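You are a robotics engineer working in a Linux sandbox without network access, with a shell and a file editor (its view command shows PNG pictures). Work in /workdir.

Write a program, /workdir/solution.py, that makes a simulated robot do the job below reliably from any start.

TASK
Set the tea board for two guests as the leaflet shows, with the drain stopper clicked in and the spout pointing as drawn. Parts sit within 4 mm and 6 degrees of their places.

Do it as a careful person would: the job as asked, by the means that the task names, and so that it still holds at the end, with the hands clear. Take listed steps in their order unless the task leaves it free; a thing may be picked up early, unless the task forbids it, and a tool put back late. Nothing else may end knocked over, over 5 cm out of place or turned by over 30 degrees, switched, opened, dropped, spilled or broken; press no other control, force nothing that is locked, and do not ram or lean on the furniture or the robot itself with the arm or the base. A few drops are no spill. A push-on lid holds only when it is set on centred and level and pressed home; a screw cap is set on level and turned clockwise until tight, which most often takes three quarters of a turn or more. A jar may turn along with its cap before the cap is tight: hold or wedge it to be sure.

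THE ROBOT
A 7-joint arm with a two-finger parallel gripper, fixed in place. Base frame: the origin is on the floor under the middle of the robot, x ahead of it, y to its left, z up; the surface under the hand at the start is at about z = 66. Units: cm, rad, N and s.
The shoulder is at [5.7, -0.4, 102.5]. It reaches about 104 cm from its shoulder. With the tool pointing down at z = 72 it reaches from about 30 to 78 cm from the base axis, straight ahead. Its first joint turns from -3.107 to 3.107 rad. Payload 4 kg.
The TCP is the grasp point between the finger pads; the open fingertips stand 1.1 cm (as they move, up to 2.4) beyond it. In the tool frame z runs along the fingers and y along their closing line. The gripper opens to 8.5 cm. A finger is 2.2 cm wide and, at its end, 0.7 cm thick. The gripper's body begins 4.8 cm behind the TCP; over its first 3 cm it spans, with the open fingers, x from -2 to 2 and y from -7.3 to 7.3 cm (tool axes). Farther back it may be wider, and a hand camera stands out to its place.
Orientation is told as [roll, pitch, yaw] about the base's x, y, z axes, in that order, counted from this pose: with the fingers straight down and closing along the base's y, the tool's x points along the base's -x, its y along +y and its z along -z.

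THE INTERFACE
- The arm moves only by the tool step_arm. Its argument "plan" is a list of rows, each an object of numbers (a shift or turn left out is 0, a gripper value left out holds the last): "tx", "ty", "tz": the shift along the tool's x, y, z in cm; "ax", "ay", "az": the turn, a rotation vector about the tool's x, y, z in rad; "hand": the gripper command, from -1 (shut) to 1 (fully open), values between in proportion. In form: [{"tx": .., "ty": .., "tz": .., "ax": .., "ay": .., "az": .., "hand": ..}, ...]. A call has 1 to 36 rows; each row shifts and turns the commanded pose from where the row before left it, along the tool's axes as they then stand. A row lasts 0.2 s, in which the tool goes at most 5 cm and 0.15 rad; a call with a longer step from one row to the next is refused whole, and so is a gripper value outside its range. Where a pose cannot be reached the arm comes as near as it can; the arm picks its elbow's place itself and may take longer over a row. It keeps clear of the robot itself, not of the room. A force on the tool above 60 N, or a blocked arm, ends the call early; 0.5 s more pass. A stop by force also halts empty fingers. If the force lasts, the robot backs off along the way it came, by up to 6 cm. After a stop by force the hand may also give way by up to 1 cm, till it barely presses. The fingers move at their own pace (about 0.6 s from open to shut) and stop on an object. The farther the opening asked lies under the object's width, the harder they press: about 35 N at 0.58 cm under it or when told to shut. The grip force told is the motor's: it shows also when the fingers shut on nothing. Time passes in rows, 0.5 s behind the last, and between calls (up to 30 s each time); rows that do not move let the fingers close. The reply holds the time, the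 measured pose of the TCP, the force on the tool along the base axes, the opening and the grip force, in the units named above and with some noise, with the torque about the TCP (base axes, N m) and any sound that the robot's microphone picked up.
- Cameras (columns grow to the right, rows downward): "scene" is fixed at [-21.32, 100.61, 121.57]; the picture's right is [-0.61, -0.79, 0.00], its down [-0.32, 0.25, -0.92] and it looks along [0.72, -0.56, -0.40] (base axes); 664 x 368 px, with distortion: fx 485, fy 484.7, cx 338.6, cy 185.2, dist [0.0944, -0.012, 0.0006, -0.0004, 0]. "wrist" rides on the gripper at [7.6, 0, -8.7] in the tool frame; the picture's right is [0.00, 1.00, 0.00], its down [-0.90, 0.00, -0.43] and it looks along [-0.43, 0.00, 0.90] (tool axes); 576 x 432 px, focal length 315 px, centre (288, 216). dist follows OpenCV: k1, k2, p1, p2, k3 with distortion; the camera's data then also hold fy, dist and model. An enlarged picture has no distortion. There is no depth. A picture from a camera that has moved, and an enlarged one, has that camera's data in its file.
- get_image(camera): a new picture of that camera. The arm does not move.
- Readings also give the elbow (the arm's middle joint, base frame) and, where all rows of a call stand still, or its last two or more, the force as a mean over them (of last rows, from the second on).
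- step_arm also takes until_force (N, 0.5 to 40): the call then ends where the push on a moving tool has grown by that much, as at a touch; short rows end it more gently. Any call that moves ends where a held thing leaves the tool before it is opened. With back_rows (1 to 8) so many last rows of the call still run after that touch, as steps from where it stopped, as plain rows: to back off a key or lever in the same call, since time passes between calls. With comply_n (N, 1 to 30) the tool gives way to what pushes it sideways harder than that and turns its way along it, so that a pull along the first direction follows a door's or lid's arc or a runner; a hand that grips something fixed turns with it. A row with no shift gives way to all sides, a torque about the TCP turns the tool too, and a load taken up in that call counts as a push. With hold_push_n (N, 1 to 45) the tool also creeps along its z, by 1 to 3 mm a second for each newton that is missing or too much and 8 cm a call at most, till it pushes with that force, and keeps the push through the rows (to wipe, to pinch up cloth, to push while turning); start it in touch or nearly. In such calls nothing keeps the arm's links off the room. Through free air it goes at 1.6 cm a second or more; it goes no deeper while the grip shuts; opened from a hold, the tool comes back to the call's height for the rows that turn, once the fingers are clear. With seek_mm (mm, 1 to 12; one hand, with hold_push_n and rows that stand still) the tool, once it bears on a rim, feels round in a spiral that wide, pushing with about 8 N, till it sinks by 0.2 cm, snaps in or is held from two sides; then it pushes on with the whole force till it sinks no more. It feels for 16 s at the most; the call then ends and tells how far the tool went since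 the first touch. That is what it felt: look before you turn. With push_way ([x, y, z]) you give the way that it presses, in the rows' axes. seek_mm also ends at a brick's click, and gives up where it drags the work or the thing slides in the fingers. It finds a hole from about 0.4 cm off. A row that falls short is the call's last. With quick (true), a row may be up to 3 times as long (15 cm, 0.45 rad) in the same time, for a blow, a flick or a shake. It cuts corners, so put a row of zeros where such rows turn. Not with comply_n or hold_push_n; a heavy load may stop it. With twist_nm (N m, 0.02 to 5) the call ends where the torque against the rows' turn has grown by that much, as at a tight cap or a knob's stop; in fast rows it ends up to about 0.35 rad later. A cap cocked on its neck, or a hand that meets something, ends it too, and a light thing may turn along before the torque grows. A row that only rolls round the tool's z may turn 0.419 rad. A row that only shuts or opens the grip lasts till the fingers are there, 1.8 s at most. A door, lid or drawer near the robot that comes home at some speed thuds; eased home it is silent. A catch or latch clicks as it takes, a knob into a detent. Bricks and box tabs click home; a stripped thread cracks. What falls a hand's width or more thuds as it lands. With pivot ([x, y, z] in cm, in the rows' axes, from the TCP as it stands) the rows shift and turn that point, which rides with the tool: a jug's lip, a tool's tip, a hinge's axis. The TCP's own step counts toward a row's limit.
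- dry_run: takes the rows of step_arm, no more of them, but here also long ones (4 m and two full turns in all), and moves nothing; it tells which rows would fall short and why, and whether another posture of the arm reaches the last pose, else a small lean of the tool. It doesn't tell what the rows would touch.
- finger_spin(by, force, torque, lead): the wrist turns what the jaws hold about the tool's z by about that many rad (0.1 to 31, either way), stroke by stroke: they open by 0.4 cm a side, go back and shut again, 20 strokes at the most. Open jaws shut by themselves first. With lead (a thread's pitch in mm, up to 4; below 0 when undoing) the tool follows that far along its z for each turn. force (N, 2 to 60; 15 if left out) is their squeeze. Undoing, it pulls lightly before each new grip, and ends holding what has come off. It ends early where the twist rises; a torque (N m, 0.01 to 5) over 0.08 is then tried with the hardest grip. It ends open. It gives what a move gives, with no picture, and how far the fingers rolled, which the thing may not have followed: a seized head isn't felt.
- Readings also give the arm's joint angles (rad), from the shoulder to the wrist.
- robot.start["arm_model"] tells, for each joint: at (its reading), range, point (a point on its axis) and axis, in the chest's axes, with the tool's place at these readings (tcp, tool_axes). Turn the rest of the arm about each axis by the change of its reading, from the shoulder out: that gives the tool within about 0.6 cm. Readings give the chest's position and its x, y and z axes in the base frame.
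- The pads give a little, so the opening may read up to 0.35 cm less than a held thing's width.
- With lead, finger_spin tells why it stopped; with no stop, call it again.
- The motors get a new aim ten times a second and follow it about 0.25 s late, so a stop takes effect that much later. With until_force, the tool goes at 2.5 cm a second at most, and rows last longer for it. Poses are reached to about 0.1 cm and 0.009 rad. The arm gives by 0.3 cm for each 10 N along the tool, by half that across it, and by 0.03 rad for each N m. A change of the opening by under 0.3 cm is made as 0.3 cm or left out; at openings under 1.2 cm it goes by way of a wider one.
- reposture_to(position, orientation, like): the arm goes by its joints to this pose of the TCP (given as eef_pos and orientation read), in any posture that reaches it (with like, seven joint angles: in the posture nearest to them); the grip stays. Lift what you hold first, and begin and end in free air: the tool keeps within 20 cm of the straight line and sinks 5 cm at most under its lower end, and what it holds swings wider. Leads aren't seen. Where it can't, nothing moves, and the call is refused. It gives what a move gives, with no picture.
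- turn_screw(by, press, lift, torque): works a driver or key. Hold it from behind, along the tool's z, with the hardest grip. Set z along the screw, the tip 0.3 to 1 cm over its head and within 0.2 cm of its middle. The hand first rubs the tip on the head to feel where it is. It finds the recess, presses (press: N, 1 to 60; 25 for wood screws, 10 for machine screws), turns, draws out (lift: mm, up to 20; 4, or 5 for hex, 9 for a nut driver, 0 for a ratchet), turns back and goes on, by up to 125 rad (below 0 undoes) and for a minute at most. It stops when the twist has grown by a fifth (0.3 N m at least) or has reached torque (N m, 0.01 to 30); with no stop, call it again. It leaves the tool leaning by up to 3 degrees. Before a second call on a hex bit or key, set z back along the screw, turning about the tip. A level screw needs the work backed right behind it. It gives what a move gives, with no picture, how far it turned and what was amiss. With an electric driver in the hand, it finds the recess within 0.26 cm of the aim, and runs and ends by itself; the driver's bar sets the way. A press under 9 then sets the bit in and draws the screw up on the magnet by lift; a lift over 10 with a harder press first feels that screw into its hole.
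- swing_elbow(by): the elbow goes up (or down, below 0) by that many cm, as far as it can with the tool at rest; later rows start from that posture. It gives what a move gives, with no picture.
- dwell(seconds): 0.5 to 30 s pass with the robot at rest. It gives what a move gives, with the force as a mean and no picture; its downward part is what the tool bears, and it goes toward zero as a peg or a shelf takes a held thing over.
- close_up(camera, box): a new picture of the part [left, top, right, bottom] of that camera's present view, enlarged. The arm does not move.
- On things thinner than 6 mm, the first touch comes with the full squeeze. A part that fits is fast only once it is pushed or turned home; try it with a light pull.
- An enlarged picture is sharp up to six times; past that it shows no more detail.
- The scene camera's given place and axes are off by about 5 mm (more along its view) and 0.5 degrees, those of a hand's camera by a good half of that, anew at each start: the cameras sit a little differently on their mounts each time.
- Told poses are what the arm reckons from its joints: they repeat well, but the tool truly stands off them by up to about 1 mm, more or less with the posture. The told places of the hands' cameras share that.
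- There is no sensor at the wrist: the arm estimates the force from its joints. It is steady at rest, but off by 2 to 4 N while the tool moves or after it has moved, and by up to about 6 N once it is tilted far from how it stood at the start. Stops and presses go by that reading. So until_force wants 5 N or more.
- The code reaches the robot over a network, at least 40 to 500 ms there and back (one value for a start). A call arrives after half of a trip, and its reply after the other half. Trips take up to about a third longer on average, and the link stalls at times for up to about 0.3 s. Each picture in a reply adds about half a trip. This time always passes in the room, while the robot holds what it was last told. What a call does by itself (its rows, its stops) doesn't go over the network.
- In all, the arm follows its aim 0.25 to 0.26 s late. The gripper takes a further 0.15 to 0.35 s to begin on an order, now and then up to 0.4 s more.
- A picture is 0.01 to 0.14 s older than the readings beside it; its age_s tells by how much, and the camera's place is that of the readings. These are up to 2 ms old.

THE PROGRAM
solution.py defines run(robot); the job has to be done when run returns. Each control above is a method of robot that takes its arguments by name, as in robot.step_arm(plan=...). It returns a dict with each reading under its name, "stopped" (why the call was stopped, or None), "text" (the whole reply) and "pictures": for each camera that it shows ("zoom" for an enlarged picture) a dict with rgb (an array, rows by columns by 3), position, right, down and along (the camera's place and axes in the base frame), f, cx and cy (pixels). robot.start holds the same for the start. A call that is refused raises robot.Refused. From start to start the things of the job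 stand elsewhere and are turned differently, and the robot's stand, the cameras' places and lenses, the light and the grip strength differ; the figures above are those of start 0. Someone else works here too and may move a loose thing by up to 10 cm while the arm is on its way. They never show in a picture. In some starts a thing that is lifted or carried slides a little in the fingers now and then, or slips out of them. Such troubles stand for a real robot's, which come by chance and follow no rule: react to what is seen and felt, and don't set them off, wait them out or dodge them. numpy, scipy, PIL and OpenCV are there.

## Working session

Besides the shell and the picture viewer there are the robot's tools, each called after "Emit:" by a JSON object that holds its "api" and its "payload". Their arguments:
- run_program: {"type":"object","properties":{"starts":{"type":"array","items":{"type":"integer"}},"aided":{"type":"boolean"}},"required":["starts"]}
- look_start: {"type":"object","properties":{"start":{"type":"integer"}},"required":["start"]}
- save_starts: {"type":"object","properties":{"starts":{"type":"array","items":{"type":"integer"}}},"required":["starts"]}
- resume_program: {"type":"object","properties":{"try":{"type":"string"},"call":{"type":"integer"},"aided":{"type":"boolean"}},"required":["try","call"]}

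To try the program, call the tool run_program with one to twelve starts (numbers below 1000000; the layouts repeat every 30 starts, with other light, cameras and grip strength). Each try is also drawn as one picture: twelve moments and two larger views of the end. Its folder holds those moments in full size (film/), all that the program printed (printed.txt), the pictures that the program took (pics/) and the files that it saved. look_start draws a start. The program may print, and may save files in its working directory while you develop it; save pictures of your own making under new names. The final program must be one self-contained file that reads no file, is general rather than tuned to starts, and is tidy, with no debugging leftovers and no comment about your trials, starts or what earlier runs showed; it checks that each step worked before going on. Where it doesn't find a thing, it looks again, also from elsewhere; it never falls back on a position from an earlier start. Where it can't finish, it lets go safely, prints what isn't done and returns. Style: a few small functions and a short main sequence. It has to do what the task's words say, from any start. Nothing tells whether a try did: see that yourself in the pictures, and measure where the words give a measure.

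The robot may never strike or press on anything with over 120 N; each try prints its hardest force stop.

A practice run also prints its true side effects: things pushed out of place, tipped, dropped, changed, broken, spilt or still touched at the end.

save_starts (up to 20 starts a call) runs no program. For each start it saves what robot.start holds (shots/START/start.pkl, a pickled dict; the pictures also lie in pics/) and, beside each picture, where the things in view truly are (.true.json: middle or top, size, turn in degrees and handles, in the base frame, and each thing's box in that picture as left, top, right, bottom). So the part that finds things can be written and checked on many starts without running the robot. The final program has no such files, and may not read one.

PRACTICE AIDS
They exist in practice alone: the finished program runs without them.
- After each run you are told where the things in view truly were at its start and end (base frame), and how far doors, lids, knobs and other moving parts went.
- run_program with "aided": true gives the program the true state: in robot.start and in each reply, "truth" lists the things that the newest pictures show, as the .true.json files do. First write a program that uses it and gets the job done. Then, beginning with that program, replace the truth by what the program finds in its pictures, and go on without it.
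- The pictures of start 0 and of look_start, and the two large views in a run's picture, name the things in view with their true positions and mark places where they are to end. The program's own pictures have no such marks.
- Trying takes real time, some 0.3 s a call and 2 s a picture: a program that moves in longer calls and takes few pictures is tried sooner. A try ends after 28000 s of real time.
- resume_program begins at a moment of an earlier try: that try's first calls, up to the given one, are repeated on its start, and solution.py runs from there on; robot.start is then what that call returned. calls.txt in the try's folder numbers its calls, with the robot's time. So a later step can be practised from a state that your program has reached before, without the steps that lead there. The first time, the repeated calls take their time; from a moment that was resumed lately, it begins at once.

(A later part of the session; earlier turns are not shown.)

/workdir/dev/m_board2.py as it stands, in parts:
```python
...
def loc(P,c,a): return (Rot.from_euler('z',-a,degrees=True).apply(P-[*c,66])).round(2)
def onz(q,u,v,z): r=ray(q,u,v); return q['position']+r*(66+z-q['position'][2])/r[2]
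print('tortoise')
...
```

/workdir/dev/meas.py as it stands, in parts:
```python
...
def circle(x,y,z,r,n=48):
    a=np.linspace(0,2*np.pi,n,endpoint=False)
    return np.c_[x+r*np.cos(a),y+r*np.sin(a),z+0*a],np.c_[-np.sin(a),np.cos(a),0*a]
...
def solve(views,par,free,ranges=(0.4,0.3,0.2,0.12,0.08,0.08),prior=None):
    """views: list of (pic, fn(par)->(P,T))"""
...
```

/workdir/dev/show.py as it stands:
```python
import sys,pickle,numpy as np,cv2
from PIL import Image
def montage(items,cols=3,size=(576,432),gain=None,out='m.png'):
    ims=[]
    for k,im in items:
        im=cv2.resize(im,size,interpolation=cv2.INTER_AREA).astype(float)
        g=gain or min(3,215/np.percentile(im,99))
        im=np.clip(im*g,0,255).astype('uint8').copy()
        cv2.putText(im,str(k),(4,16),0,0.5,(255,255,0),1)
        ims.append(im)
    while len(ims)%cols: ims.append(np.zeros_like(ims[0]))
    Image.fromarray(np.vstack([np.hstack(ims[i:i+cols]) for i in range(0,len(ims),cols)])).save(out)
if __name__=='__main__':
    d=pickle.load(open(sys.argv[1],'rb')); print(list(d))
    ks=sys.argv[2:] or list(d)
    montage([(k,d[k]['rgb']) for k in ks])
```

View /workdir/m1.png

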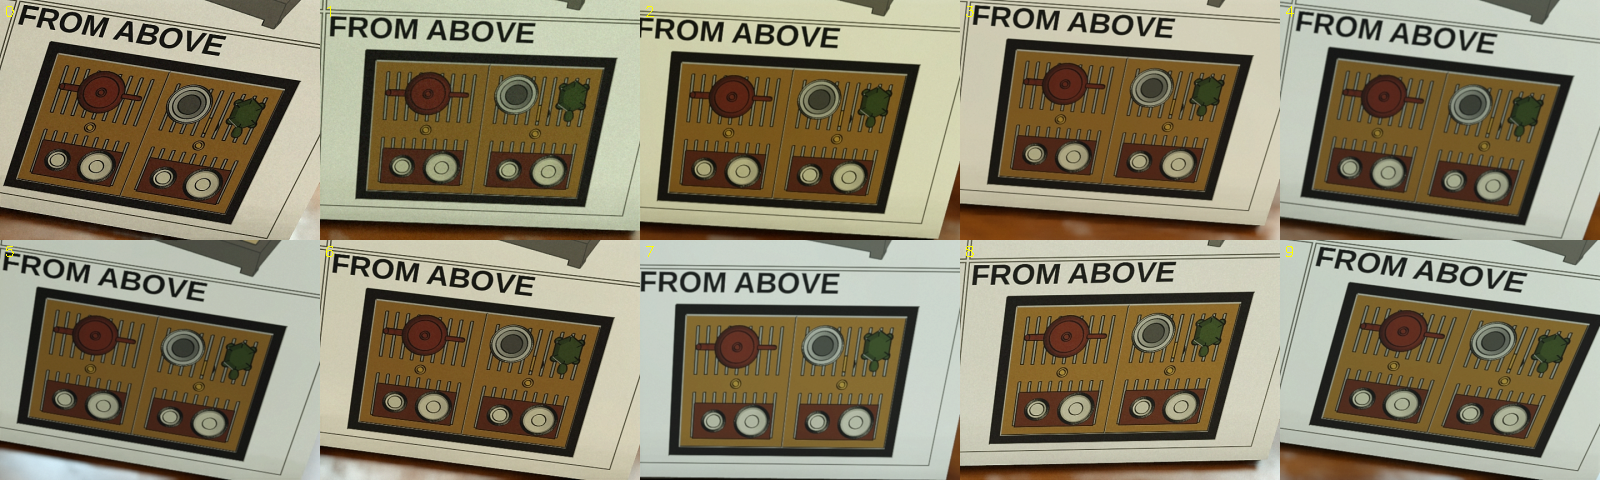

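View /workdir/m.png

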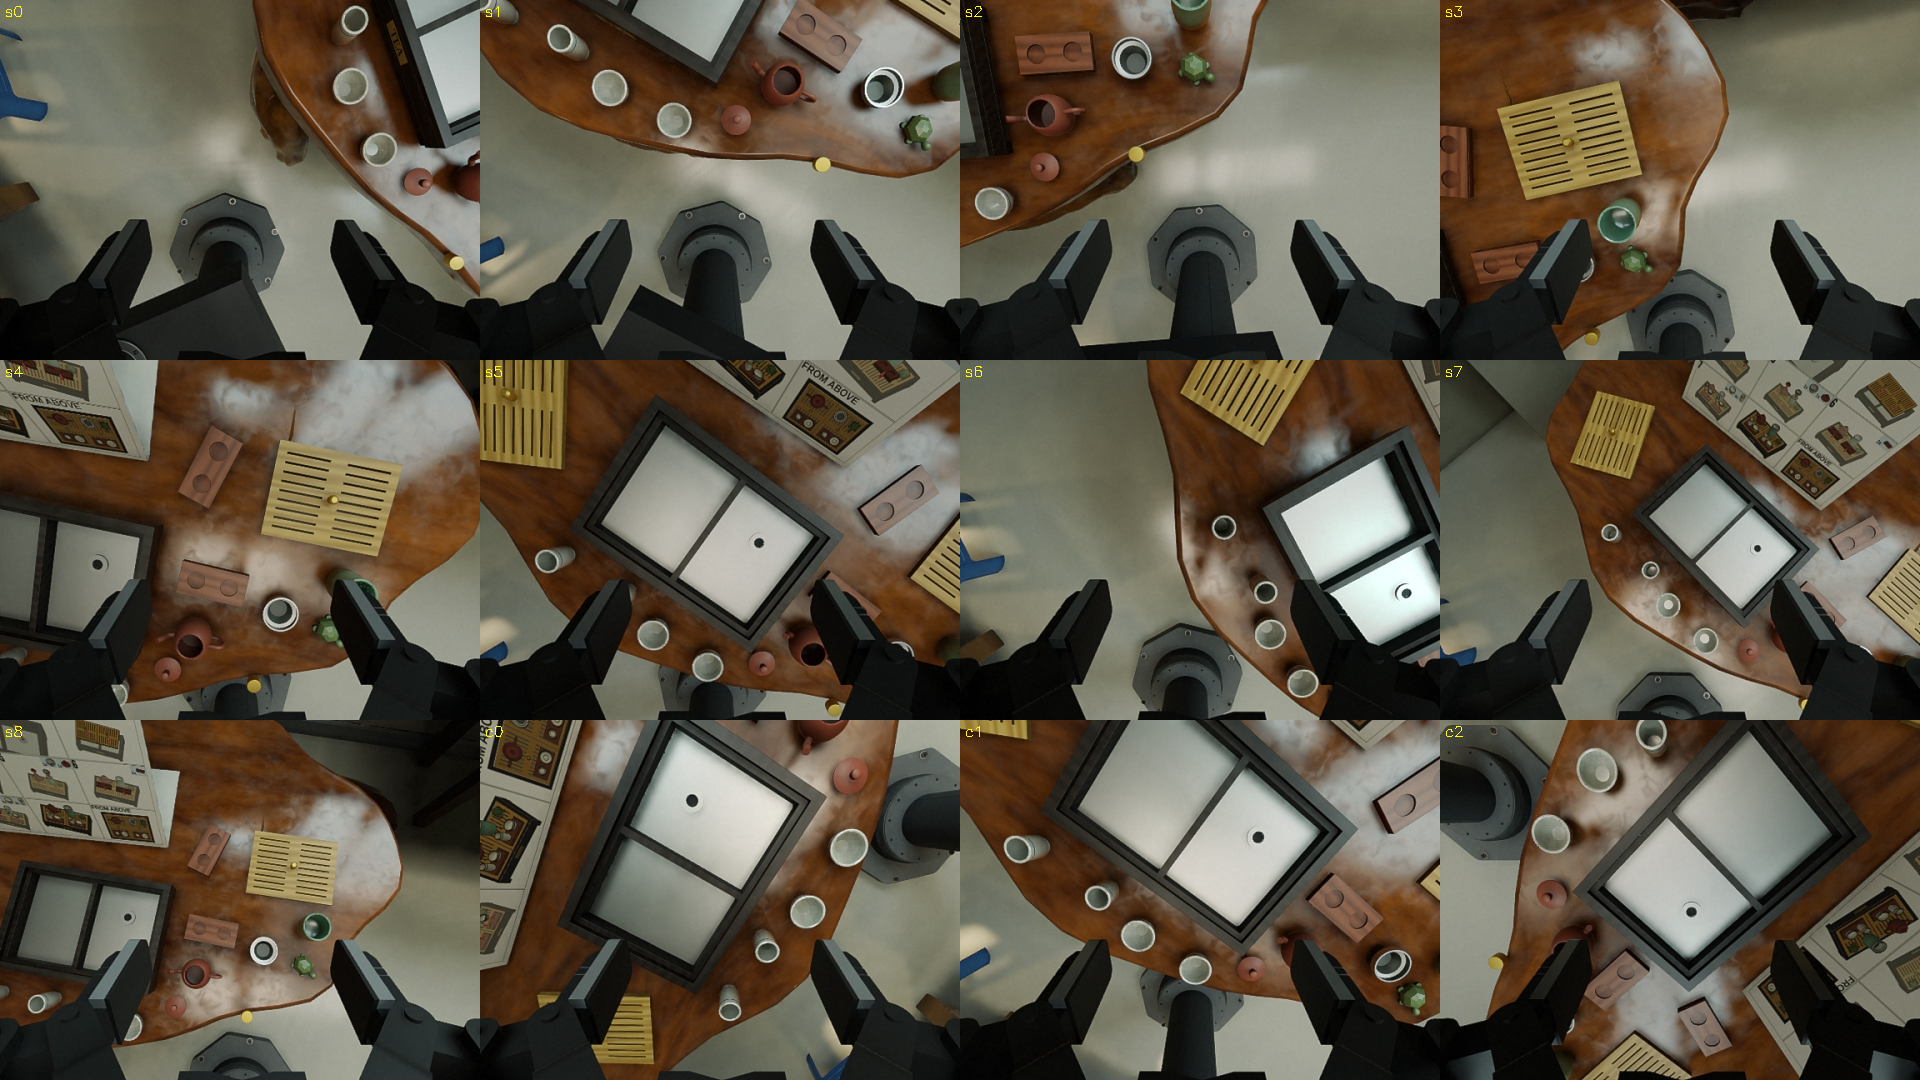

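```bash
cd /workdir; cat > dev/m_plan.py <<'E'
from meas import *
d=pickle.load(open('runs/006_start0/views.pkl','rb'))['plan']
src=np.float32([[555.3,5.5],[2.5,7.5],[2.5,387.5],[554.5,387.3]]); dst=np.float32([[-16,-11],[16,-11],[16,11],[-16,11]])
s=45
H=cv2.getPerspectiveTransform(src-0.5,np.float32([[(x+17)*s,(12-y)*s] for x,y in dst]))
im=cv2.warpPerspective(d['rgb'],H,(34*s,24*s),flags=cv2.INTER_CUBIC); im=np.clip(im*2.0,0,255).astype('uint8')
def P(x,y): return (int(round((x+17)*s*8)),int(round((12-y)*s*8)))
def circ(x,y,r): cv2.circle(im,P(x,y),int(r*s*8),(0,255,255),1,cv2.LINE_AA,3)
def poly(p): cv2.polylines(im,[np.array([P(*q) for q in p])],True,(0,255,255),1,cv2.LINE_AA,3)
def box(x,y,a,b): poly([(x-a,y-b),(x+a,y-b),(x+a,y+b),(x-a,y+b)])
box(0,0,16,11)
for g in (-7.3,7.3):
    box(g,0,7.25,9.5); circ(g,0,.69); box(g,-5.6,5.5,2.7); circ(g-2.7,-5.6,1.66); circ(g+2.7,-5.6,2.5)
circ(-7.5,5.2,3); circ(-7.5,5.2,.65); circ(4,5.4,2.8); circ(4,5.4,1.45)
poly([(11.3+x,5.5+y) for x,y in [(0,2.25),(1.7,1.125),(1.7,-1.125),(0,-2.25),(-1.7,-1.125),(-1.7,1.125)]]); circ(11.3,5.5-2.85,.6)
cv2.imwrite('m.png',im[...,::-1])
E
python3 dev/m_plan.py
```

```text
(no output)
```

View /workdir/m.png

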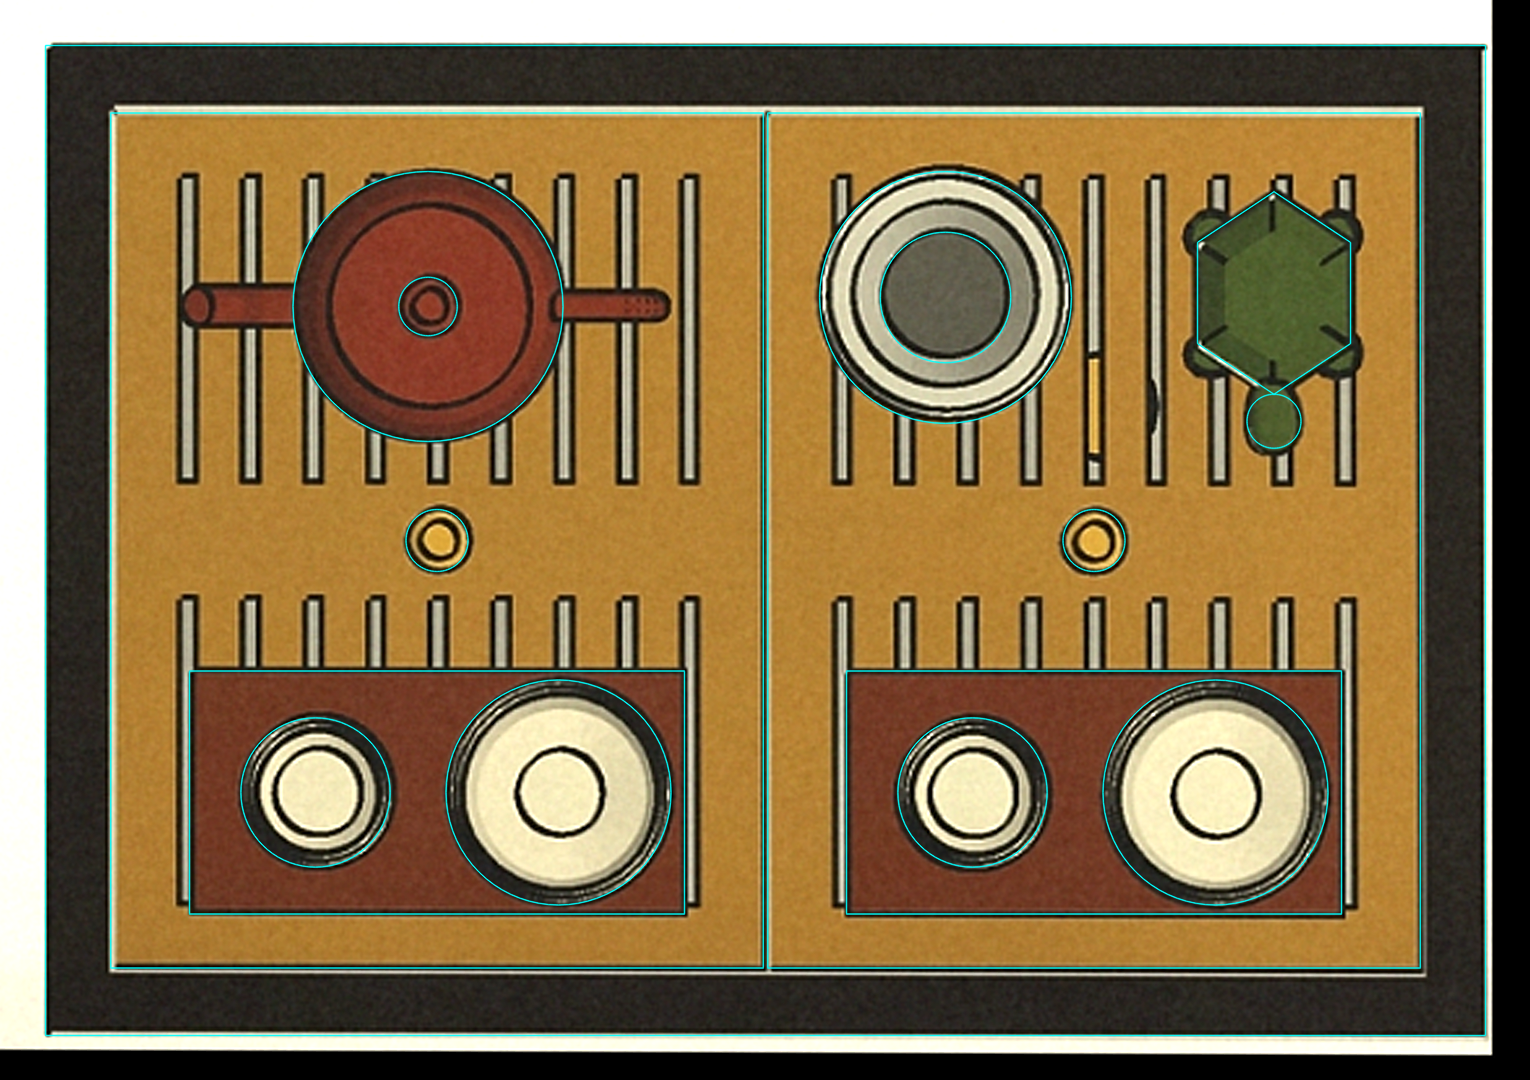

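```bash
cd /workdir; mkdir -p src; cat > src/a_geometry.py <<'E'
"""Sets the tea board for two guests as its leaflet shows.

Every thing has an edge model that is fitted to pictures of the wrist camera. Each part is
looked at, gripped, measured in the hand, set down and looked at again. Units: cm, rad, N.
"""
from dataclasses import dataclass, field

import cv2
import numpy as np
from scipy.ndimage import gaussian_filter1d, maximum_filter
from scipy.spatial.transform import Rotation

TAU = 2 * np.pi
UP = np.array([0.0, 0.0, 1.0])
TABLE_Z = 66.0


class Trouble(Exception):
    """A step did not work out."""


# ---------------------------------------------------------------- poses (4 x 4 matrices)

def frame(position=(0, 0, 0), axes=np.eye(3)):
    pose = np.eye(4)
    pose[:3, :3], pose[:3, 3] = axes, position
    return pose


def upright(x, y, z, yaw=0.0):
    cos, sin = np.cos(yaw), np.sin(yaw)
    return frame((x, y, z), [[cos, -sin, 0], [sin, cos, 0], [0, 0, 1]])


def shifted(pose, by):
    return frame(pose[:3, 3] + by, pose[:3, :3])


def nudged(pose, step):
    """The pose shifted by step[:3] and turned about its origin by the vector step[3:]."""
    return frame(pose[:3, 3] + step[:3], Rotation.from_rotvec(step[3:]).as_matrix() @ pose[:3, :3])


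def apply(pose, points):
    return np.asarray(points, float) @ pose[:3, :3].T + pose[:3, 3]


def yaw_of(pose):
    return np.arctan2(pose[1, 0], pose[0, 0])


def lean_of(pose):
    return np.arccos(min(1.0, pose[2, 2]))


def apart(a, b):
    return np.hypot(*(a[:2, 3] - b[:2, 3]))


def wrap(angle, period=TAU):
    return (angle + period / 2) % period - period / 2


def unit(vectors):
    return vectors / (np.linalg.norm(vectors, axis=-1, keepdims=True) + 1e-9)


E
cat > src/b_shapes.py <<'E'
# ---------------------------------------------------------------- shapes
# An edge is a row of point, tangent and offset. The offset carries the point from the core
# of a rounded body out to its outline. A solid is a rounded box standing on the thing's
# base: middle x, y, half sizes x, y, corner radius, top.

def ring(radius, z, x=0.0, y=0.0, count=32, offset=0.0):
    a = np.arange(count) * TAU / count
    cos, sin, one = np.cos(a), np.sin(a), np.ones(count)
    return np.c_[x + radius * cos, y + radius * sin, z * one, -sin, cos, 0 * one, offset * one]


def line(start, end, count, offset=0.0):
    start, end = np.array(start, float), np.array(end, float)
    share = (np.arange(count)[:, None] + 0.5) / count
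    tail = np.tile([*unit(end - start), offset], (count, 1))
    return np.hstack([start + share * (end - start), tail])


def rod(start, end, radius, count):
    return np.vstack([line(start, end, count, radius), line(start, end, count, -radius)])


def outline(corners, z, spacing):
    sides = zip(corners, corners[1:] + corners[:1])
    return np.vstack([line((*a, z), (*b, z), max(1, round(np.hypot(*np.subtract(a, b)) / spacing)))
                      for a, b in sides])


def oblong(x, y, z, spacing):
    return outline([(-x, -y), (x, -y), (x, y), (-x, y)], z, spacing)


def hexagon(x, y, z):
    return outline([(0, -y), (x, -y / 2), (x, y / 2), (0, y), (-x, y / 2), (-x, -y / 2)], z, 0.35)


def grate_slots():
    edges = []
    for x in 1.4 * np.arange(-4, 5):
        for side in (-1, 1):
            edges += [line((x + dx, side * 1.3, 0.9), (x + dx, side * 8.1, 0.9), 3) for dx in (-0.175, 0.175)]
            edges += [line((x - 0.1, side * y, 0.9), (x + 0.1, side * y, 0.9), 1) for y in (1.3, 8.1)]
    return np.vstack(edges)


def sheet(x, up):
    """A point of the leaflet's leaning sheet, from the middle of its lower edge."""
    return x, 0.454 * up, 0.891 * up


@dataclass
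class Grip:
    width: float            # between the pads
    height: float           # of the gripped spot above the part's base
    lowest: float           # that a fingertip may come above the part's base
    turns: tuple = ()       # allowed yaws of the hand on the part, each also reversed; () is any
    max_tilt: float = 0.7


@dataclass
class Shape:
    edges: list
    period: float           # of its yaw symmetry; 0 is round
    colour: str
    spots: np.ndarray       # where that colour shows
    solids: list
    grip: Grip = None

    def __post_init__(self):
        self.edges = np.vstack(self.edges)
        self.spots = self.spots[:, :3]
        self.solids = np.array(self.solids, float)
        self.radius = np.hypot(self.edges[:, 0], self.edges[:, 1]).max()
        self.height = self.solids[:, 5].max()


DRAIN = (7.5, 3.0)
SHAPES = {
    "board": Shape(
        [oblong(16, 11, 5.5, 0.6), oblong(14.65, 9.63, 5.5, 0.9), oblong(13.85, 8.84, 4.55, 1.5),
         line((-0.5, -8, 4.55), (-0.5, 8, 4.55), 16), line((0.5, -8, 4.55), (0.5, 8, 4.55), 16),
         ring(0.8, 2.6, *DRAIN)],
        TAU, "black", oblong(15.3, 10.3, 5.5, 3),
        [(0, 9.9, 16, 1.1, 0, 5.5), (0, -9.9, 16, 1.1, 0, 5.5), (14.9, 0, 1.1, 11, 0, 5.5),
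         (-14.9, 0, 1.1, 11, 0, 5.5), (0, 0, 0.5, 9, 0, 4.6), (0, 0, 16, 11, 0, 2.1)]),
    "leaflet": Shape(
        [line(sheet(-21, up), sheet(21, up), 30) for up in (0.2, 1.1, 9.7, 18.4, 29.7)]
        + [line(sheet(x, 1), sheet(x, 27), 20) for x in (-21, -6.7, 6.7, 21)],
        TAU, "white", np.array([sheet(x, up) for x in (-19.5, -8, -5, 5, 8, 19.5) for up in (2, 11)]),
        [(0, 9.7 + k * 0.75, 21, 9.7 - k * 0.75, 0, 2.95 * (k + 1)) for k in range(9)]),
    "stopper": Shape(
        [ring(1.17, 1.83, count=40), rod((0, 0, 0.6), (0, 0, 1.7), 1.18, 3)],
        0, "yellow", ring(0.6, 1.9, count=8), [(0, 0, 0, 0, 1.2, 1.9)], Grip(2.37, 1.35, 0.65)),
    "grate": Shape(
        [oblong(7.25, 9.5, 0.9, 0.5), grate_slots()],
        np.pi, "yellow", oblong(6.6, 8.8, 0.9, 2), [(0, 0, 7.25, 9.5, 0, 0.9), (0, 0, 0, 0, 0.7, 2.8)],
        Grip(1.38, 2.1, 1.15, max_tilt=0.97)),
    "teapot": Shape(
        [ring(1.89, 5.0), ring(2.04, 5.0, count=16), ring(0.3, 2.5, count=40, offset=2.72),
         rod((-3.5, 0, 2.7), (-5.1, 0, 4.6), 0.42, 10), rod((3.2, 0, 3.7), (4.7, 0, 3.5), 0.33, 10)],
        TAU, "red", ring(2.45, 4.2, count=16),
        [(0, 0, 0, 0, 3.0, 5.0), (-4, 0, 1.2, 0, 0.45, 5.1), (4, 0, 1.1, 0, 0.35, 4.0)],
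        Grip(6.0, 2.5, 1.4, (0, 0.3, -0.3, 0.6, -0.6))),
    "lid": Shape(
        [ring(2.25, 0.68, count=48), ring(0.65, 2.6, count=12)],
        0, "red", ring(1.5, 1.3, count=12), [(0, 0, 0, 0, 2.25, 1.0), (0, 0, 0, 0, 1.3, 1.55), (0, 0, 0, 0, 0.65, 2.9)],
        Grip(1.3, 2.35, 1.7)),
    "pitcher": Shape(
        [ring(2.66, 6.5, count=40), ring(2.37, 6.6, count=40), rod((0, 0, 1), (0, 0, 3), 2.77, 4)],
        0, "green", ring(2.35, 6.6, count=16), [(0, 0, 0, 0, 2.8, 6.6)], Grip(5.5, 4.6, 3.4)),
    "sieve": Shape(
        [ring(2.8, 2.7, count=40), ring(2.6, 2.7, count=40), ring(2.08, 1.6, count=20)],
        0, "white", ring(2.0, 2.7, count=16), [(0, 0, 0, 0, 2.82, 2.7)], Grip(5.6, 2.25, 1.7)),
    "tortoise": Shape(
        [hexagon(1.7, 2.25, 1.3), hexagon(1.14, 1.5, 2.1), hexagon(0.43, 0.58, 2.5),
         ring(0.1, 1.3, 0, -2.9, 16, 0.55)],
        TAU, "green", ring(1.0, 2.1, count=12), [(0, 0, 0.8, 1.2, 0.9, 2.5), (0, -2.85, 0, 0.2, 0.6, 1.9)],
        Grip(3.4, 1.1, 0.3, (np.pi / 2,))),
    "coaster": Shape(
        [oblong(5.5, 2.7, 1.3, 0.45), ring(1.41, 1.3, -2.7), ring(1.41, 1.3, 2.7)],
        np.pi, "wood", oblong(4.9, 2.1, 1.3, 1.5), [(0, 0, 5.5, 2.7, 0, 1.3)], Grip(5.4, 0.9, 0.2, (0,))),
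    "tall cup": Shape(
        [ring(1.65, 5.1), ring(1.34, 5.2), rod((0, 0, 1.5), (0, 0, 4.5), 1.66, 4)],
        0, "white", ring(1.4, 5.2, count=16), [(0, 0, 0, 0, 1.67, 5.2)], Grip(3.3, 4.0, 2.9)),
    "wide cup": Shape(
        [ring(2.49, 2.97, count=40), ring(2.18, 3.1, count=40)],
        0, "white", ring(1.9, 3.1, count=16), [(0, 0, 0, 0, 2.5, 3.1)], Grip(4.95, 2.5, 1.6)),
}


E
cat > src/c_hand.py <<'E'
# ---------------------------------------------------------------- the hand's body

CAMERA_PLACE = np.array([7.6, 0.0, -8.7])
FULL_OPENING = 8.5


def fingertip(opening):
    """How far the fingertips stand beyond the TCP; the fingers swing on parallel links."""
    return np.sqrt(5.75 ** 2 - (opening / 2 - 0.57) ** 2) - 3.25


def finger_blocks(opening):
    """Convex blocks of both fingers: x range and the corners of the section in y, z."""
    y, z = opening / 2, fingertip(opening)
    knuckle = (6.2 + 0.085 * opening, -6.4 - 0.28 * opening)
    blocks = [((-1.1, 1.1), [(y, z), (y + 0.75, z), (y + 0.75, z - 3.8), (y, z - 3.8)]),
              ((-0.9, 0.9), [(y + 0.7, z - 0.5), (y + 1.45, z - 0.8), (y + 1.45, z - 4), (y + 0.7, z - 4)]),
              ((-1.95, 1.95), [(y + 0.2, z - 4), (y + 1.4, z - 4), (2.2, -7.8), (0.7, -7.8)]),
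              ((-1.35, 1.35), [(y + 1.2, z - 4.2), (y + 3.1, z - 4.6), knuckle, (3.5, -9)])]
    return [(xs, np.array(corners) * (side, 1)) for xs, corners in blocks for side in (-1, 1)]


def block_points(xs, corners, spacing):
    rim = np.vstack([corners, outline([tuple(c) for c in corners], 0, spacing)[:, :2]])
    return np.vstack([np.c_[np.full(len(rim), x), rim]
                      for x in np.linspace(*xs, 1 + int(np.ceil((xs[1] - xs[0]) / spacing)))])


def hand_points(opening):
    """Points on the fingers, the gripper's body, the wrist and the cameras, in the tool frame."""
    boxes = [((-2, 2), 3.2, -4.8, -7), ((6.3, 10.3), 1.7, -6.9, -11), ((-5.7, -3.7), 1.7, -6.8, -11.5),
             ((4, 7.9), 4.7, -12, -15.5)]
    points = [block_points(xs, corners, 1.2) for xs, corners in finger_blocks(opening)]
    points += [block_points(xs, [(-y, a), (y, a), (y, b), (-y, b)], 2.5) for xs, y, a, b in boxes]
    points += [ring(4.0 if z > -13 else 4.8, z, count=12)[:, :3] for z in np.arange(-7.5, -36, -3.5)]
    return np.vstack(points)


E
cat > src/d_vision.py <<'E'
# ---------------------------------------------------------------- pictures

class View:
    """A picture of the wrist camera, with the fingers masked out."""

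    def __init__(self, picture, hand, opening, mount):
        left, _, right = np.linalg.svd(np.c_[picture["right"], picture["down"], picture["along"]])
        self.told = frame(picture["position"], left @ right)
        self.pose = self.told @ mount
        self.focal, self.middle = picture["f"], np.array([picture["cx"], picture["cy"]]) - 0.5
        self.rgb = np.asarray(picture["rgb"], np.float32)
        self.tone = np.log(cv2.GaussianBlur(self.rgb, (0, 0), max(0.7, self.focal / 1100)) + 25)
        self.grain = np.median(np.linalg.norm(np.diff(self.tone, axis=1), axis=2))
        self.free = np.zeros(self.rgb.shape[:2], np.uint8)
        self.free[3:-3, 3:-3] = 1
        for xs, corners in finger_blocks(opening):
            hull = cv2.convexHull(self.pixels(apply(hand, block_points(xs, corners, 9))).astype(np.int32))
            cv2.fillConvexPoly(self.free, hull, 0)
            cv2.polylines(self.free, [hull], True, 0, int(self.focal / 30))

    def pixels(self, points):
        local = (points - self.pose[:3, 3]) @ self.pose[:3, :3]
        uv = self.focal * local[..., :2] / np.maximum(local[..., 2:], 1.0) + self.middle
        return np.clip(uv, -9000, 9000).astype(np.float32)

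    def read(self, image, points):
        uv = self.pixels(points)
        values = cv2.remap(image, uv.reshape(len(uv), -1, 2), None, cv2.INTER_LINEAR)
        return values.reshape(uv.shape[:-1] + image.shape[2:])

    def shows(self, points):
        return self.read(self.free, points) > 0

    def pixel_size(self, point):
        return np.linalg.norm(point - self.pose[:3, 3]) / self.focal


def has_colour(view, shape, pose):
    spots = apply(pose, shape.spots)
    spots = spots[view.shows(spots)]
    if len(spots) < 3:
        return False
    red, green, blue = np.log(view.read(view.rgb, spots) + 5).T
    warm, yellow, light = np.median([red - green, green - blue, green], axis=1)
    return COLOURS[shape.colour](warm, yellow, light)


COLOURS = {
    "black": lambda warm, yellow, light: True,
    "white": lambda warm, yellow, light: True,
    "yellow": lambda warm, yellow, light: True,
    "green": lambda warm, yellow, light: True,
    "red": lambda warm, yellow, light: True,
    "wood": lambda warm, yellow, light: True,
}


# ---------------------------------------------------------------- fitting a shape to a picture

@dataclass
class Fit:
    pose: np.ndarray
    support: float          # share of the edges in view that were found, less what chance gives
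    in_view: float          # share of the edges that are in view


class Scan:
    """The picture's edges along short lines across each of a shape's edges."""

    def __init__(self, view, edges, pose, span, covers=()):
        core, tangent = apply(pose, edges[:, :3]), edges[:, 3:6] @ pose[:3, :3].T
        across = np.cross(tangent, unit(view.pose[:3, 3] - core))
        normal = unit(across)
        points = core + edges[:, 6:] * normal
        usable = view.shows(points) & (np.linalg.norm(across, axis=1) > 0.35) & ~covered(view, points, covers)
        self.in_view, self.count = usable.mean(), usable.sum()
        self.points, self.normal, tangent = points[usable], normal[usable], tangent[usable]
        self.slope = np.hstack([self.normal, np.cross(self.points - pose[:3, 3], self.normal)])
        self.fine = max(view.pixel_size(pose[:3, 3]), 0.035)
        self.step = self.fine / 2
        half = int(span / self.step) + 6
        self.offsets = self.step * np.arange(-half, half + 1)
        if self.count:
            self.find_peaks(view, tangent)

    def find_peaks(self, view, tangent):
        lines = self.points[:, None] + self.offsets[:, None] * self.normal[:, None]
        tone = sum(view.read(view.tone, lines + k * self.fine * tangent[:, None]) for k in (-1.3, 0, 1.3)) / 3
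        rise = np.linalg.norm(gaussian_filter1d(tone, 0.9, axis=1, order=1), axis=2) * 2
        before, after = np.roll(rise, 1, 1), np.roll(rise, -1, 1)
        floor = 0.02 + 1.5 * view.grain
        is_peak = (rise > before) & (rise >= after) & view.shows(lines)
        self.strength = is_peak * rise ** 4 / (rise ** 4 + floor ** 4)
        bend = np.minimum(before - 2 * rise + after, -1e-6)
        self.places = self.offsets + self.step * np.clip(0.5 * (before - after) / bend, -1, 1)

    def search(self, spread, rng):
        """The step of the pose, of about this spread, that lays most edges on peaks."""
        steps = np.zeros((1, 6))
        travel = np.sqrt(np.mean((self.slope ** 2) @ spread ** 2))
        rows = np.arange(self.count)
        for share in (1.0, 0.4, 0.15):
            blur = max(self.fine * 0.7, travel * share / 3) / self.step
            near = np.minimum(gaussian_filter1d(self.strength, blur, axis=1) * blur * 2.5, 1 + 0.1 * blur)
            tries = 1500 // len(steps)
            steps = np.vstack([steps, np.repeat(steps, tries, 0) + rng.normal(size=(tries * len(steps), 6)) * spread * share])
            index = np.rint((steps @ self.slope.T - self.offsets[0]) / self.step).astype(int)
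            score = near[rows, np.clip(index, 0, len(self.offsets) - 1)].mean(1)
            score -= 0.004 * ((steps / (spread + 1e-9)) ** 2).sum(1)
            steps = steps[np.argsort(-score)[:25]]
        return steps[0]

    def pairs(self, expected):
        """For each edge the offset of the peak that goes with it, and a weight."""
        weight = self.strength * np.exp(-0.5 * ((self.places - expected[:, None]) / self.fine) ** 2)
        rows, best = np.arange(self.count), weight.argmax(1)
        return self.places[rows, best], weight[rows, best]

    def support(self):
        found = [self.pairs(np.full(self.count, k * self.fine))[1].mean() for k in (0, -4, -3, 3, 4)]
        chance = 0.7 * np.mean(found[1:])
        return (found[0] - chance) / (1 - chance)


def fit(view, shape, guess, spread, covers=()):
    """Refines a pose; spread is its doubt in x, y, z and about these axes."""
    spread = np.array(spread, float)
    span = 2.5 * (spread[:3].max() + spread[3:].max() * shape.radius)
    scan = Scan(view, shape.edges, guess, span, covers)
    if scan.count < 12:
        return Fit(guess, 0.0, scan.in_view)
    step = scan.search(spread, np.random.default_rng(0))
    for _ in range(3):
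        scan = Scan(view, shape.edges, nudged(guess, step), 0.1, covers)
        if scan.count < 12:
            return Fit(guess, 0.0, scan.in_view)
        more = np.zeros(6)
        for _ in range(3):
            offset, weight = scan.pairs(scan.slope @ more)
            weighted = scan.slope.T * weight / (2 * scan.fine) ** 2
            prior = 1 / (spread + 1e-5) ** 2
            more = np.linalg.solve(weighted @ scan.slope + np.diag(prior), weighted @ offset - prior * step)
        step = step + more
    return Fit(nudged(guess, step), scan.support(), scan.in_view)


def covered(view, points, things):
    """Which of the points lie behind one of the things."""
    if not things:
        return np.zeros(len(points), bool)
    rays = points[:, None] + np.arange(0.3, 10, 0.4)[:, None] * unit(view.pose[:3, 3] - points)[:, None]
    return clearance(rays, things, floating=True).min(1) < 0


# ---------------------------------------------------------------- searching a picture

def plan_field(view, xs, ys, z):
    """Edge directions (doubled angles, as complex numbers) of the picture laid on a level plane."""
    fine_x, fine_y = (np.linspace(v[0], v[-1], 2 * len(v) - 1) for v in (xs, ys))
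    points = np.stack([*np.meshgrid(fine_x, fine_y), np.full((len(fine_y), len(fine_x)), z)], -1)
    tone = view.read(view.tone, points)
    rise = cv2.Sobel(tone, -1, 1, 0) / 8 + 1j * cv2.Sobel(tone, -1, 0, 1) / 8
    free = cv2.erode(view.read(view.free, points), np.ones((3, 3), np.uint8))
    doubled = (rise ** 2).sum(2) * free
    real, imag, power = (cv2.GaussianBlur(a, (0, 0), 1.0)[::2, ::2]
                         for a in (doubled.real, doubled.imag, np.abs(doubled)))
    around = cv2.GaussianBlur(np.sqrt(power), (0, 0), 3.0)
    return (real + 1j * imag) / (power + 0.7 * around ** 2 + (0.012 + view.grain) ** 2)


def sweep(view, shape, z, fields, count):
    """Likely upright poses of the shape on the level z, anywhere in the picture."""
    cell = 0.25 if shape.radius < 7 else 0.5 if shape.radius < 14 else 0.8
    eye, along = view.pose[:3, 3], view.pose[:3, 2]
    middle = eye + along * (z - eye[2]) / min(along[2], -0.5)
    half = int((0.9 * (eye[2] - z) * 315 / view.focal + 6) / cell)
    xs, ys = (middle[k] + cell * np.arange(-half, half + 1) for k in (0, 1))
    edges = shape.edges[np.abs(shape.edges[:, 5]) < 0.95]
    edges = edges[::max(1, len(edges) // 70)]
    normal = unit(np.cross(edges[:, 3:6], UP))
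    points = edges[:, :3] + edges[:, 6:] * normal
    places, directions = points[:, 0] + 1j * points[:, 1], (normal[:, 0] - 1j * normal[:, 1]) ** 2
    levels = np.round(points[:, 2] / (2 * cell)) * 2 * cell + z
    pad = int(22 / cell) if cell > 0.5 else int(13 / cell)
    for level in set(levels) - {key[1] for key in fields if key[0] == cell}:
        fields[cell, level] = np.pad(plan_field(view, xs, ys, level).astype(np.complex64), pad + 12)
    size = len(xs)
    best, best_yaw = np.full((size, size), -1.0, np.float32), np.zeros((size, size))
    turns = max(1, int(shape.period * shape.radius / (2.2 * cell)))
    for yaw in np.arange(turns) * shape.period / turns:
        cells, total = places * np.exp(1j * yaw) / cell, np.zeros((size, size), np.complex64)
        for at, direction, level in zip(cells, directions.astype(np.complex64), levels):
            row, column = pad + 12 + round(at.imag), pad + 12 + round(at.real)
            total += fields[cell, level][row:row + size, column:column + size] * direction
        score = (total * np.exp(-2j * yaw)).real / len(cells)
        best_yaw[score > best] = yaw
        best = np.maximum(best, score)
    rows, columns = np.nonzero((best == maximum_filter(best, 7)) & (best > 0.08))
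    order = np.argsort(-best[rows, columns])[:count]
    return [upright(xs[c], ys[r], z, best_yaw[r, c]) for r, c in zip(rows[order], columns[order])], cell, best[rows[order], columns[order]]


E
cat > dev/ds.py <<'E'
import pickle,sys,time,numpy as np,cv2,glob
sys.path.insert(0,'dev')
from show import montage
exec(''.join(open(f).read() for f in sorted(glob.glob('src/[a-f]_*.py'))))
NAMES={'draining tea board':'board','bamboo grate':'grate','twin coaster':'coaster','tall aroma cup':'tall cup','wide tasting cup':'wide cup','clay teapot':'teapot','clay teapot lid':'lid','sharing pitcher':'pitcher','leaf sieve':'sieve','clay tortoise':'tortoise','drain stopper':'stopper','leaflet':'leaflet'}
ORIGIN={'tortoise':(0,0.65,0),'leaflet':(0,-9.65,0),'teapot':(0.08,0,0)}
def true_things(T):
    out=[]
    for t in T:
        if t['name'] not in NAMES: continue
        k=NAMES[t['name']]
        out.append((k,upright(*t['centre'][:2],t['foot_top_z'][0],np.radians(t['yaw']))@frame(ORIGIN.get(k,(0,0,0)))))
    return out
def load(s):
    d=pickle.load(open(f'runs/009_start{s}/views.pkl','rb'))
    tr=true_things([t for t in d['truth'] if t['name']!='leaflet']+[d['leaflet']])
    V={k:View(v,frame(v['p'],v['R']),8.53,np.eye(4)) for k,v in d.items() if len(k)==2}
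    return V,tr
def overlay(view,items,scale=1,gamma=0.7):
    im=np.clip(255*(view.rgb/np.percentile(view.rgb,99.5))**gamma,0,255).astype('uint8').copy()
    im[view.free==0]=im[view.free==0]//2+np.uint8([0,0,90])
    im=cv2.resize(im,None,fx=scale,fy=scale,interpolation=cv2.INTER_CUBIC)
    for k,pose in items:
        sc=Scan(view,SHAPES[k].edges,pose,0.1)
        for u,v in (view.pixels(sc.points)+.5)*scale: cv2.circle(im,(int(u),int(v)),1 if scale>1 else 0,(255,0,255),-1)
    return im
E
cat > dev/t_fit.py <<'E'
from ds import *
import collections
S=collections.defaultdict(list); t0=time.time(); n=0
for s in range(10):
    V,tr=load(s)
    for name,v in V.items():
        it=[]
        for k,pose in tr:
            sh=SHAPES[k]
            if v.shows(apply(pose,sh.edges[:,:3])).mean()<(0.8 if sh.radius<8 else 0.5): continue
            f=fit(v,sh,pose,(.4,.4,0.05,0,0,0.3/sh.radius*(sh.period>0))); n+=1
            sp=apply(f.pose,sh.spots); sp=sp[v.shows(sp)]
            if len(sp)<3: continue
            r,g,b=np.log(v.read(v.rgb,sp)+5).T
            S[k].append([f.support,apart(f.pose,pose),*np.median([r-g,g-b,g],axis=1),abs(wrap(yaw_of(f.pose)-yaw_of(pose)))*57.3]); it.append((k,f.pose))
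        if (s,name) in ((5,'s4'),(5,'s7')): cv2.imwrite('m%s.png'%name,overlay(v,it,1.6)[...,::-1])
    print(s,[round(float(v.grain),4) for v in V.values()][:4])
print((time.time()-t0)/n)
np.set_printoptions(precision=2,suppress=True,linewidth=200)
for k,a in S.items():
    a=np.array(a); print(k,len(a),*[(nm,np.percentile(a[:,i],[2,10,50,90,98])) for i,nm in enumerate(['sup','err','warm','yel','light','yaw'])],sep=' ')
cv2.imwrite('m.png',np.hstack([cv2.imread('ms4.png'),cv2.imread('ms7.png')]))
E
python3 dev/t_fit.py | sed 's/array//g'
```

```text
0 [0.0168, 0.0177, 0.0148, 0.0177]
1 [0.0196, 0.0224, 0.0198, 0.0219]
2 [0.0102, 0.0127, 0.01, 0.0127]
3 [0.0103, 0.0132, 0.0099, 0.0123]
4 [0.0097, 0.0121, 0.0091, 0.0112]
5 [0.0102, 0.0119, 0.0096, 0.0121]
6 [0.0125, 0.0132, 0.0112, 0.0126]
7 [0.0079, 0.0099, 0.0077, 0.0103]
8 [0.015, 0.0162, 0.0141, 0.0162]
9 [0.0092, 0.0115, 0.0084, 0.0105]
0.008600764442764993
tall cup 117 ('sup', ([0.61, 0.69, 0.78, 0.88, 0.91])) ('err', ([0.05, 0.11, 0.35, 0.58, 0.85])) ('warm', ([-0.09, -0.08, -0.05, -0.02, -0.01])) ('yel', ([0.04, 0.05, 0.09, 0.13, 0.15])) ('light', ([4.63, 4.76, 4.96, 5.09, 5.16])) ('yaw', ([0., 0., 0., 0., 0.]))
wide cup 158 ('sup', ([0.63, 0.69, 0.8 , 0.91, 0.94])) ('err', ([0.05, 0.11, 0.4 , 0.58, 0.98])) ('warm', ([-0.1 , -0.09, -0.06, -0.02, -0.  ])) ('yel', ([0.06, 0.07, 0.13, 0.2 , 0.23])) ('light', ([4.48, 4.65, 4.81, 5.  , 5.13])) ('yaw', ([0., 0., 0., 0., 0.]))
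lid 71 ('sup', ([0.67, 0.75, 0.84, 0.91, 0.96])) ('err', ([0.04, 0.12, 0.36, 0.66, 0.76])) ('warm', ([0.3 , 0.36, 0.45, 0.54, 0.57])) ('yel', ([0.14, 0.17, 0.25, 0.33, 0.37])) ('light', ([4.12, 4.19, 4.37, 4.6 , 4.66])) ('yaw', ([0., 0., 0., 0., 0.]))
stopper 74 ('sup', ([0.43, 0.92, 0.95, 0.98, 0.99])) ('err', ([0.04, 0.13, 0.41, 0.75, 1.04])) ('warm', ([-0.01,  0.02,  0.07,  0.13,  0.17])) ('yel', ([0.19, 0.33, 0.69, 0.87, 0.99])) ('light', ([3.77, 4.92, 5.15, 5.31, 5.48])) ('yaw', ([0., 0., 0., 0., 0.]))
teapot 47 ('sup', ([0.62, 0.67, 0.75, 0.83, 0.88])) ('err', ([0.07, 0.15, 0.38, 0.6 , 0.89])) ('warm', ([0.45, 0.47, 0.57, 0.65, 0.68])) ('yel', ([0.25, 0.26, 0.35, 0.41, 0.44])) ('light', ([3.62, 3.79, 3.97, 4.25, 4.42])) ('yaw', ([0.08, 0.33, 1.11, 2.35, 3.17]))
pitcher 44 ('sup', ([0.6 , 0.66, 0.78, 0.87, 0.92])) ('err', ([0.03, 0.14, 0.44, 0.8 , 0.87])) ('warm', ([-0.42, -0.41, -0.32, -0.28, -0.26])) ('yel', ([0.12, 0.12, 0.21, 0.28, 0.3 ])) ('light', ([4.4 , 4.48, 4.69, 4.9 , 4.96])) ('yaw', ([0., 0., 0., 0., 0.]))
sieve 48 ('sup', ([0.5 , 0.53, 0.69, 0.79, 0.83])) ('err', ([0.05, 0.09, 0.38, 0.68, 1.03])) ('warm', ([-0.09, -0.07, -0.05, -0.01,  0.01])) ('yel', ([-0.  ,  0.01,  0.05,  0.1 ,  0.13])) ('light', ([4.08, 4.48, 5.01, 5.21, 5.27])) ('yaw', ([0., 0., 0., 0., 0.]))
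tortoise 39 ('sup', ([0.65, 0.74, 0.8 , 0.88, 0.89])) ('err', ([0.08, 0.12, 0.42, 0.64, 0.83])) ('warm', ([-0.26, -0.25, -0.2 , -0.17, -0.15])) ('yel', ([0.2 , 0.27, 0.41, 0.52, 0.59])) ('light', ([4.56, 4.62, 4.79, 5.02, 5.14])) ('yaw', ([0.01, 0.04, 0.94, 2.18, 3.38]))
coaster 121 ('sup', ([0.75, 0.78, 0.87, 0.94, 0.96])) ('err', ([0.05, 0.13, 0.43, 0.71, 0.86])) ('warm', ([0.05, 0.07, 0.21, 0.4 , 0.46])) ('yel', ([0.03, 0.06, 0.18, 0.38, 0.47])) ('light', ([4.2 , 4.33, 4.66, 4.94, 5.02])) ('yaw', ([0.02, 0.06, 0.26, 0.48, 0.64]))
grate 65 ('sup', ([0.66, 0.8 , 0.92, 0.97, 0.98])) ('err', ([0.03, 0.15, 0.43, 0.64, 0.74])) ('warm', ([0.04, 0.06, 0.11, 0.16, 0.19])) ('yel', ([0.26, 0.37, 0.56, 0.74, 0.79])) ('light', ([4.59, 4.67, 4.88, 5.1 , 5.2 ])) ('yaw', ([0.02, 0.06, 0.21, 0.56, 0.68]))
board 73 ('sup', ([0.4 , 0.52, 0.87, 0.93, 0.94])) ('err', ([0.08, 0.12, 0.36, 0.53, 0.79])) ('warm', ([-0.12, -0.07, -0.02,  0.05,  0.05])) ('yel', ([0.02, 0.04, 0.1 , 0.18, 0.22])) ('light', ([3.5 , 3.72, 4.1 , 4.41, 4.52])) ('yaw', ([0.01, 0.02, 0.09, 0.28, 0.65]))
leaflet 22 ('sup', ([0.5 , 0.56, 0.69, 0.79, 0.8 ])) ('err', ([0.17, 0.24, 0.45, 0.79, 0.81])) ('warm', ([-0.04, -0.04, -0.03,  0.02,  0.02])) ('yel', ([0.05, 0.06, 0.1 , 0.17, 0.19])) ('light', ([4.6 , 4.69, 4.87, 5.09, 5.14])) ('yaw', ([0.02, 0.03, 0.21, 0.5 , 0.68]))
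```

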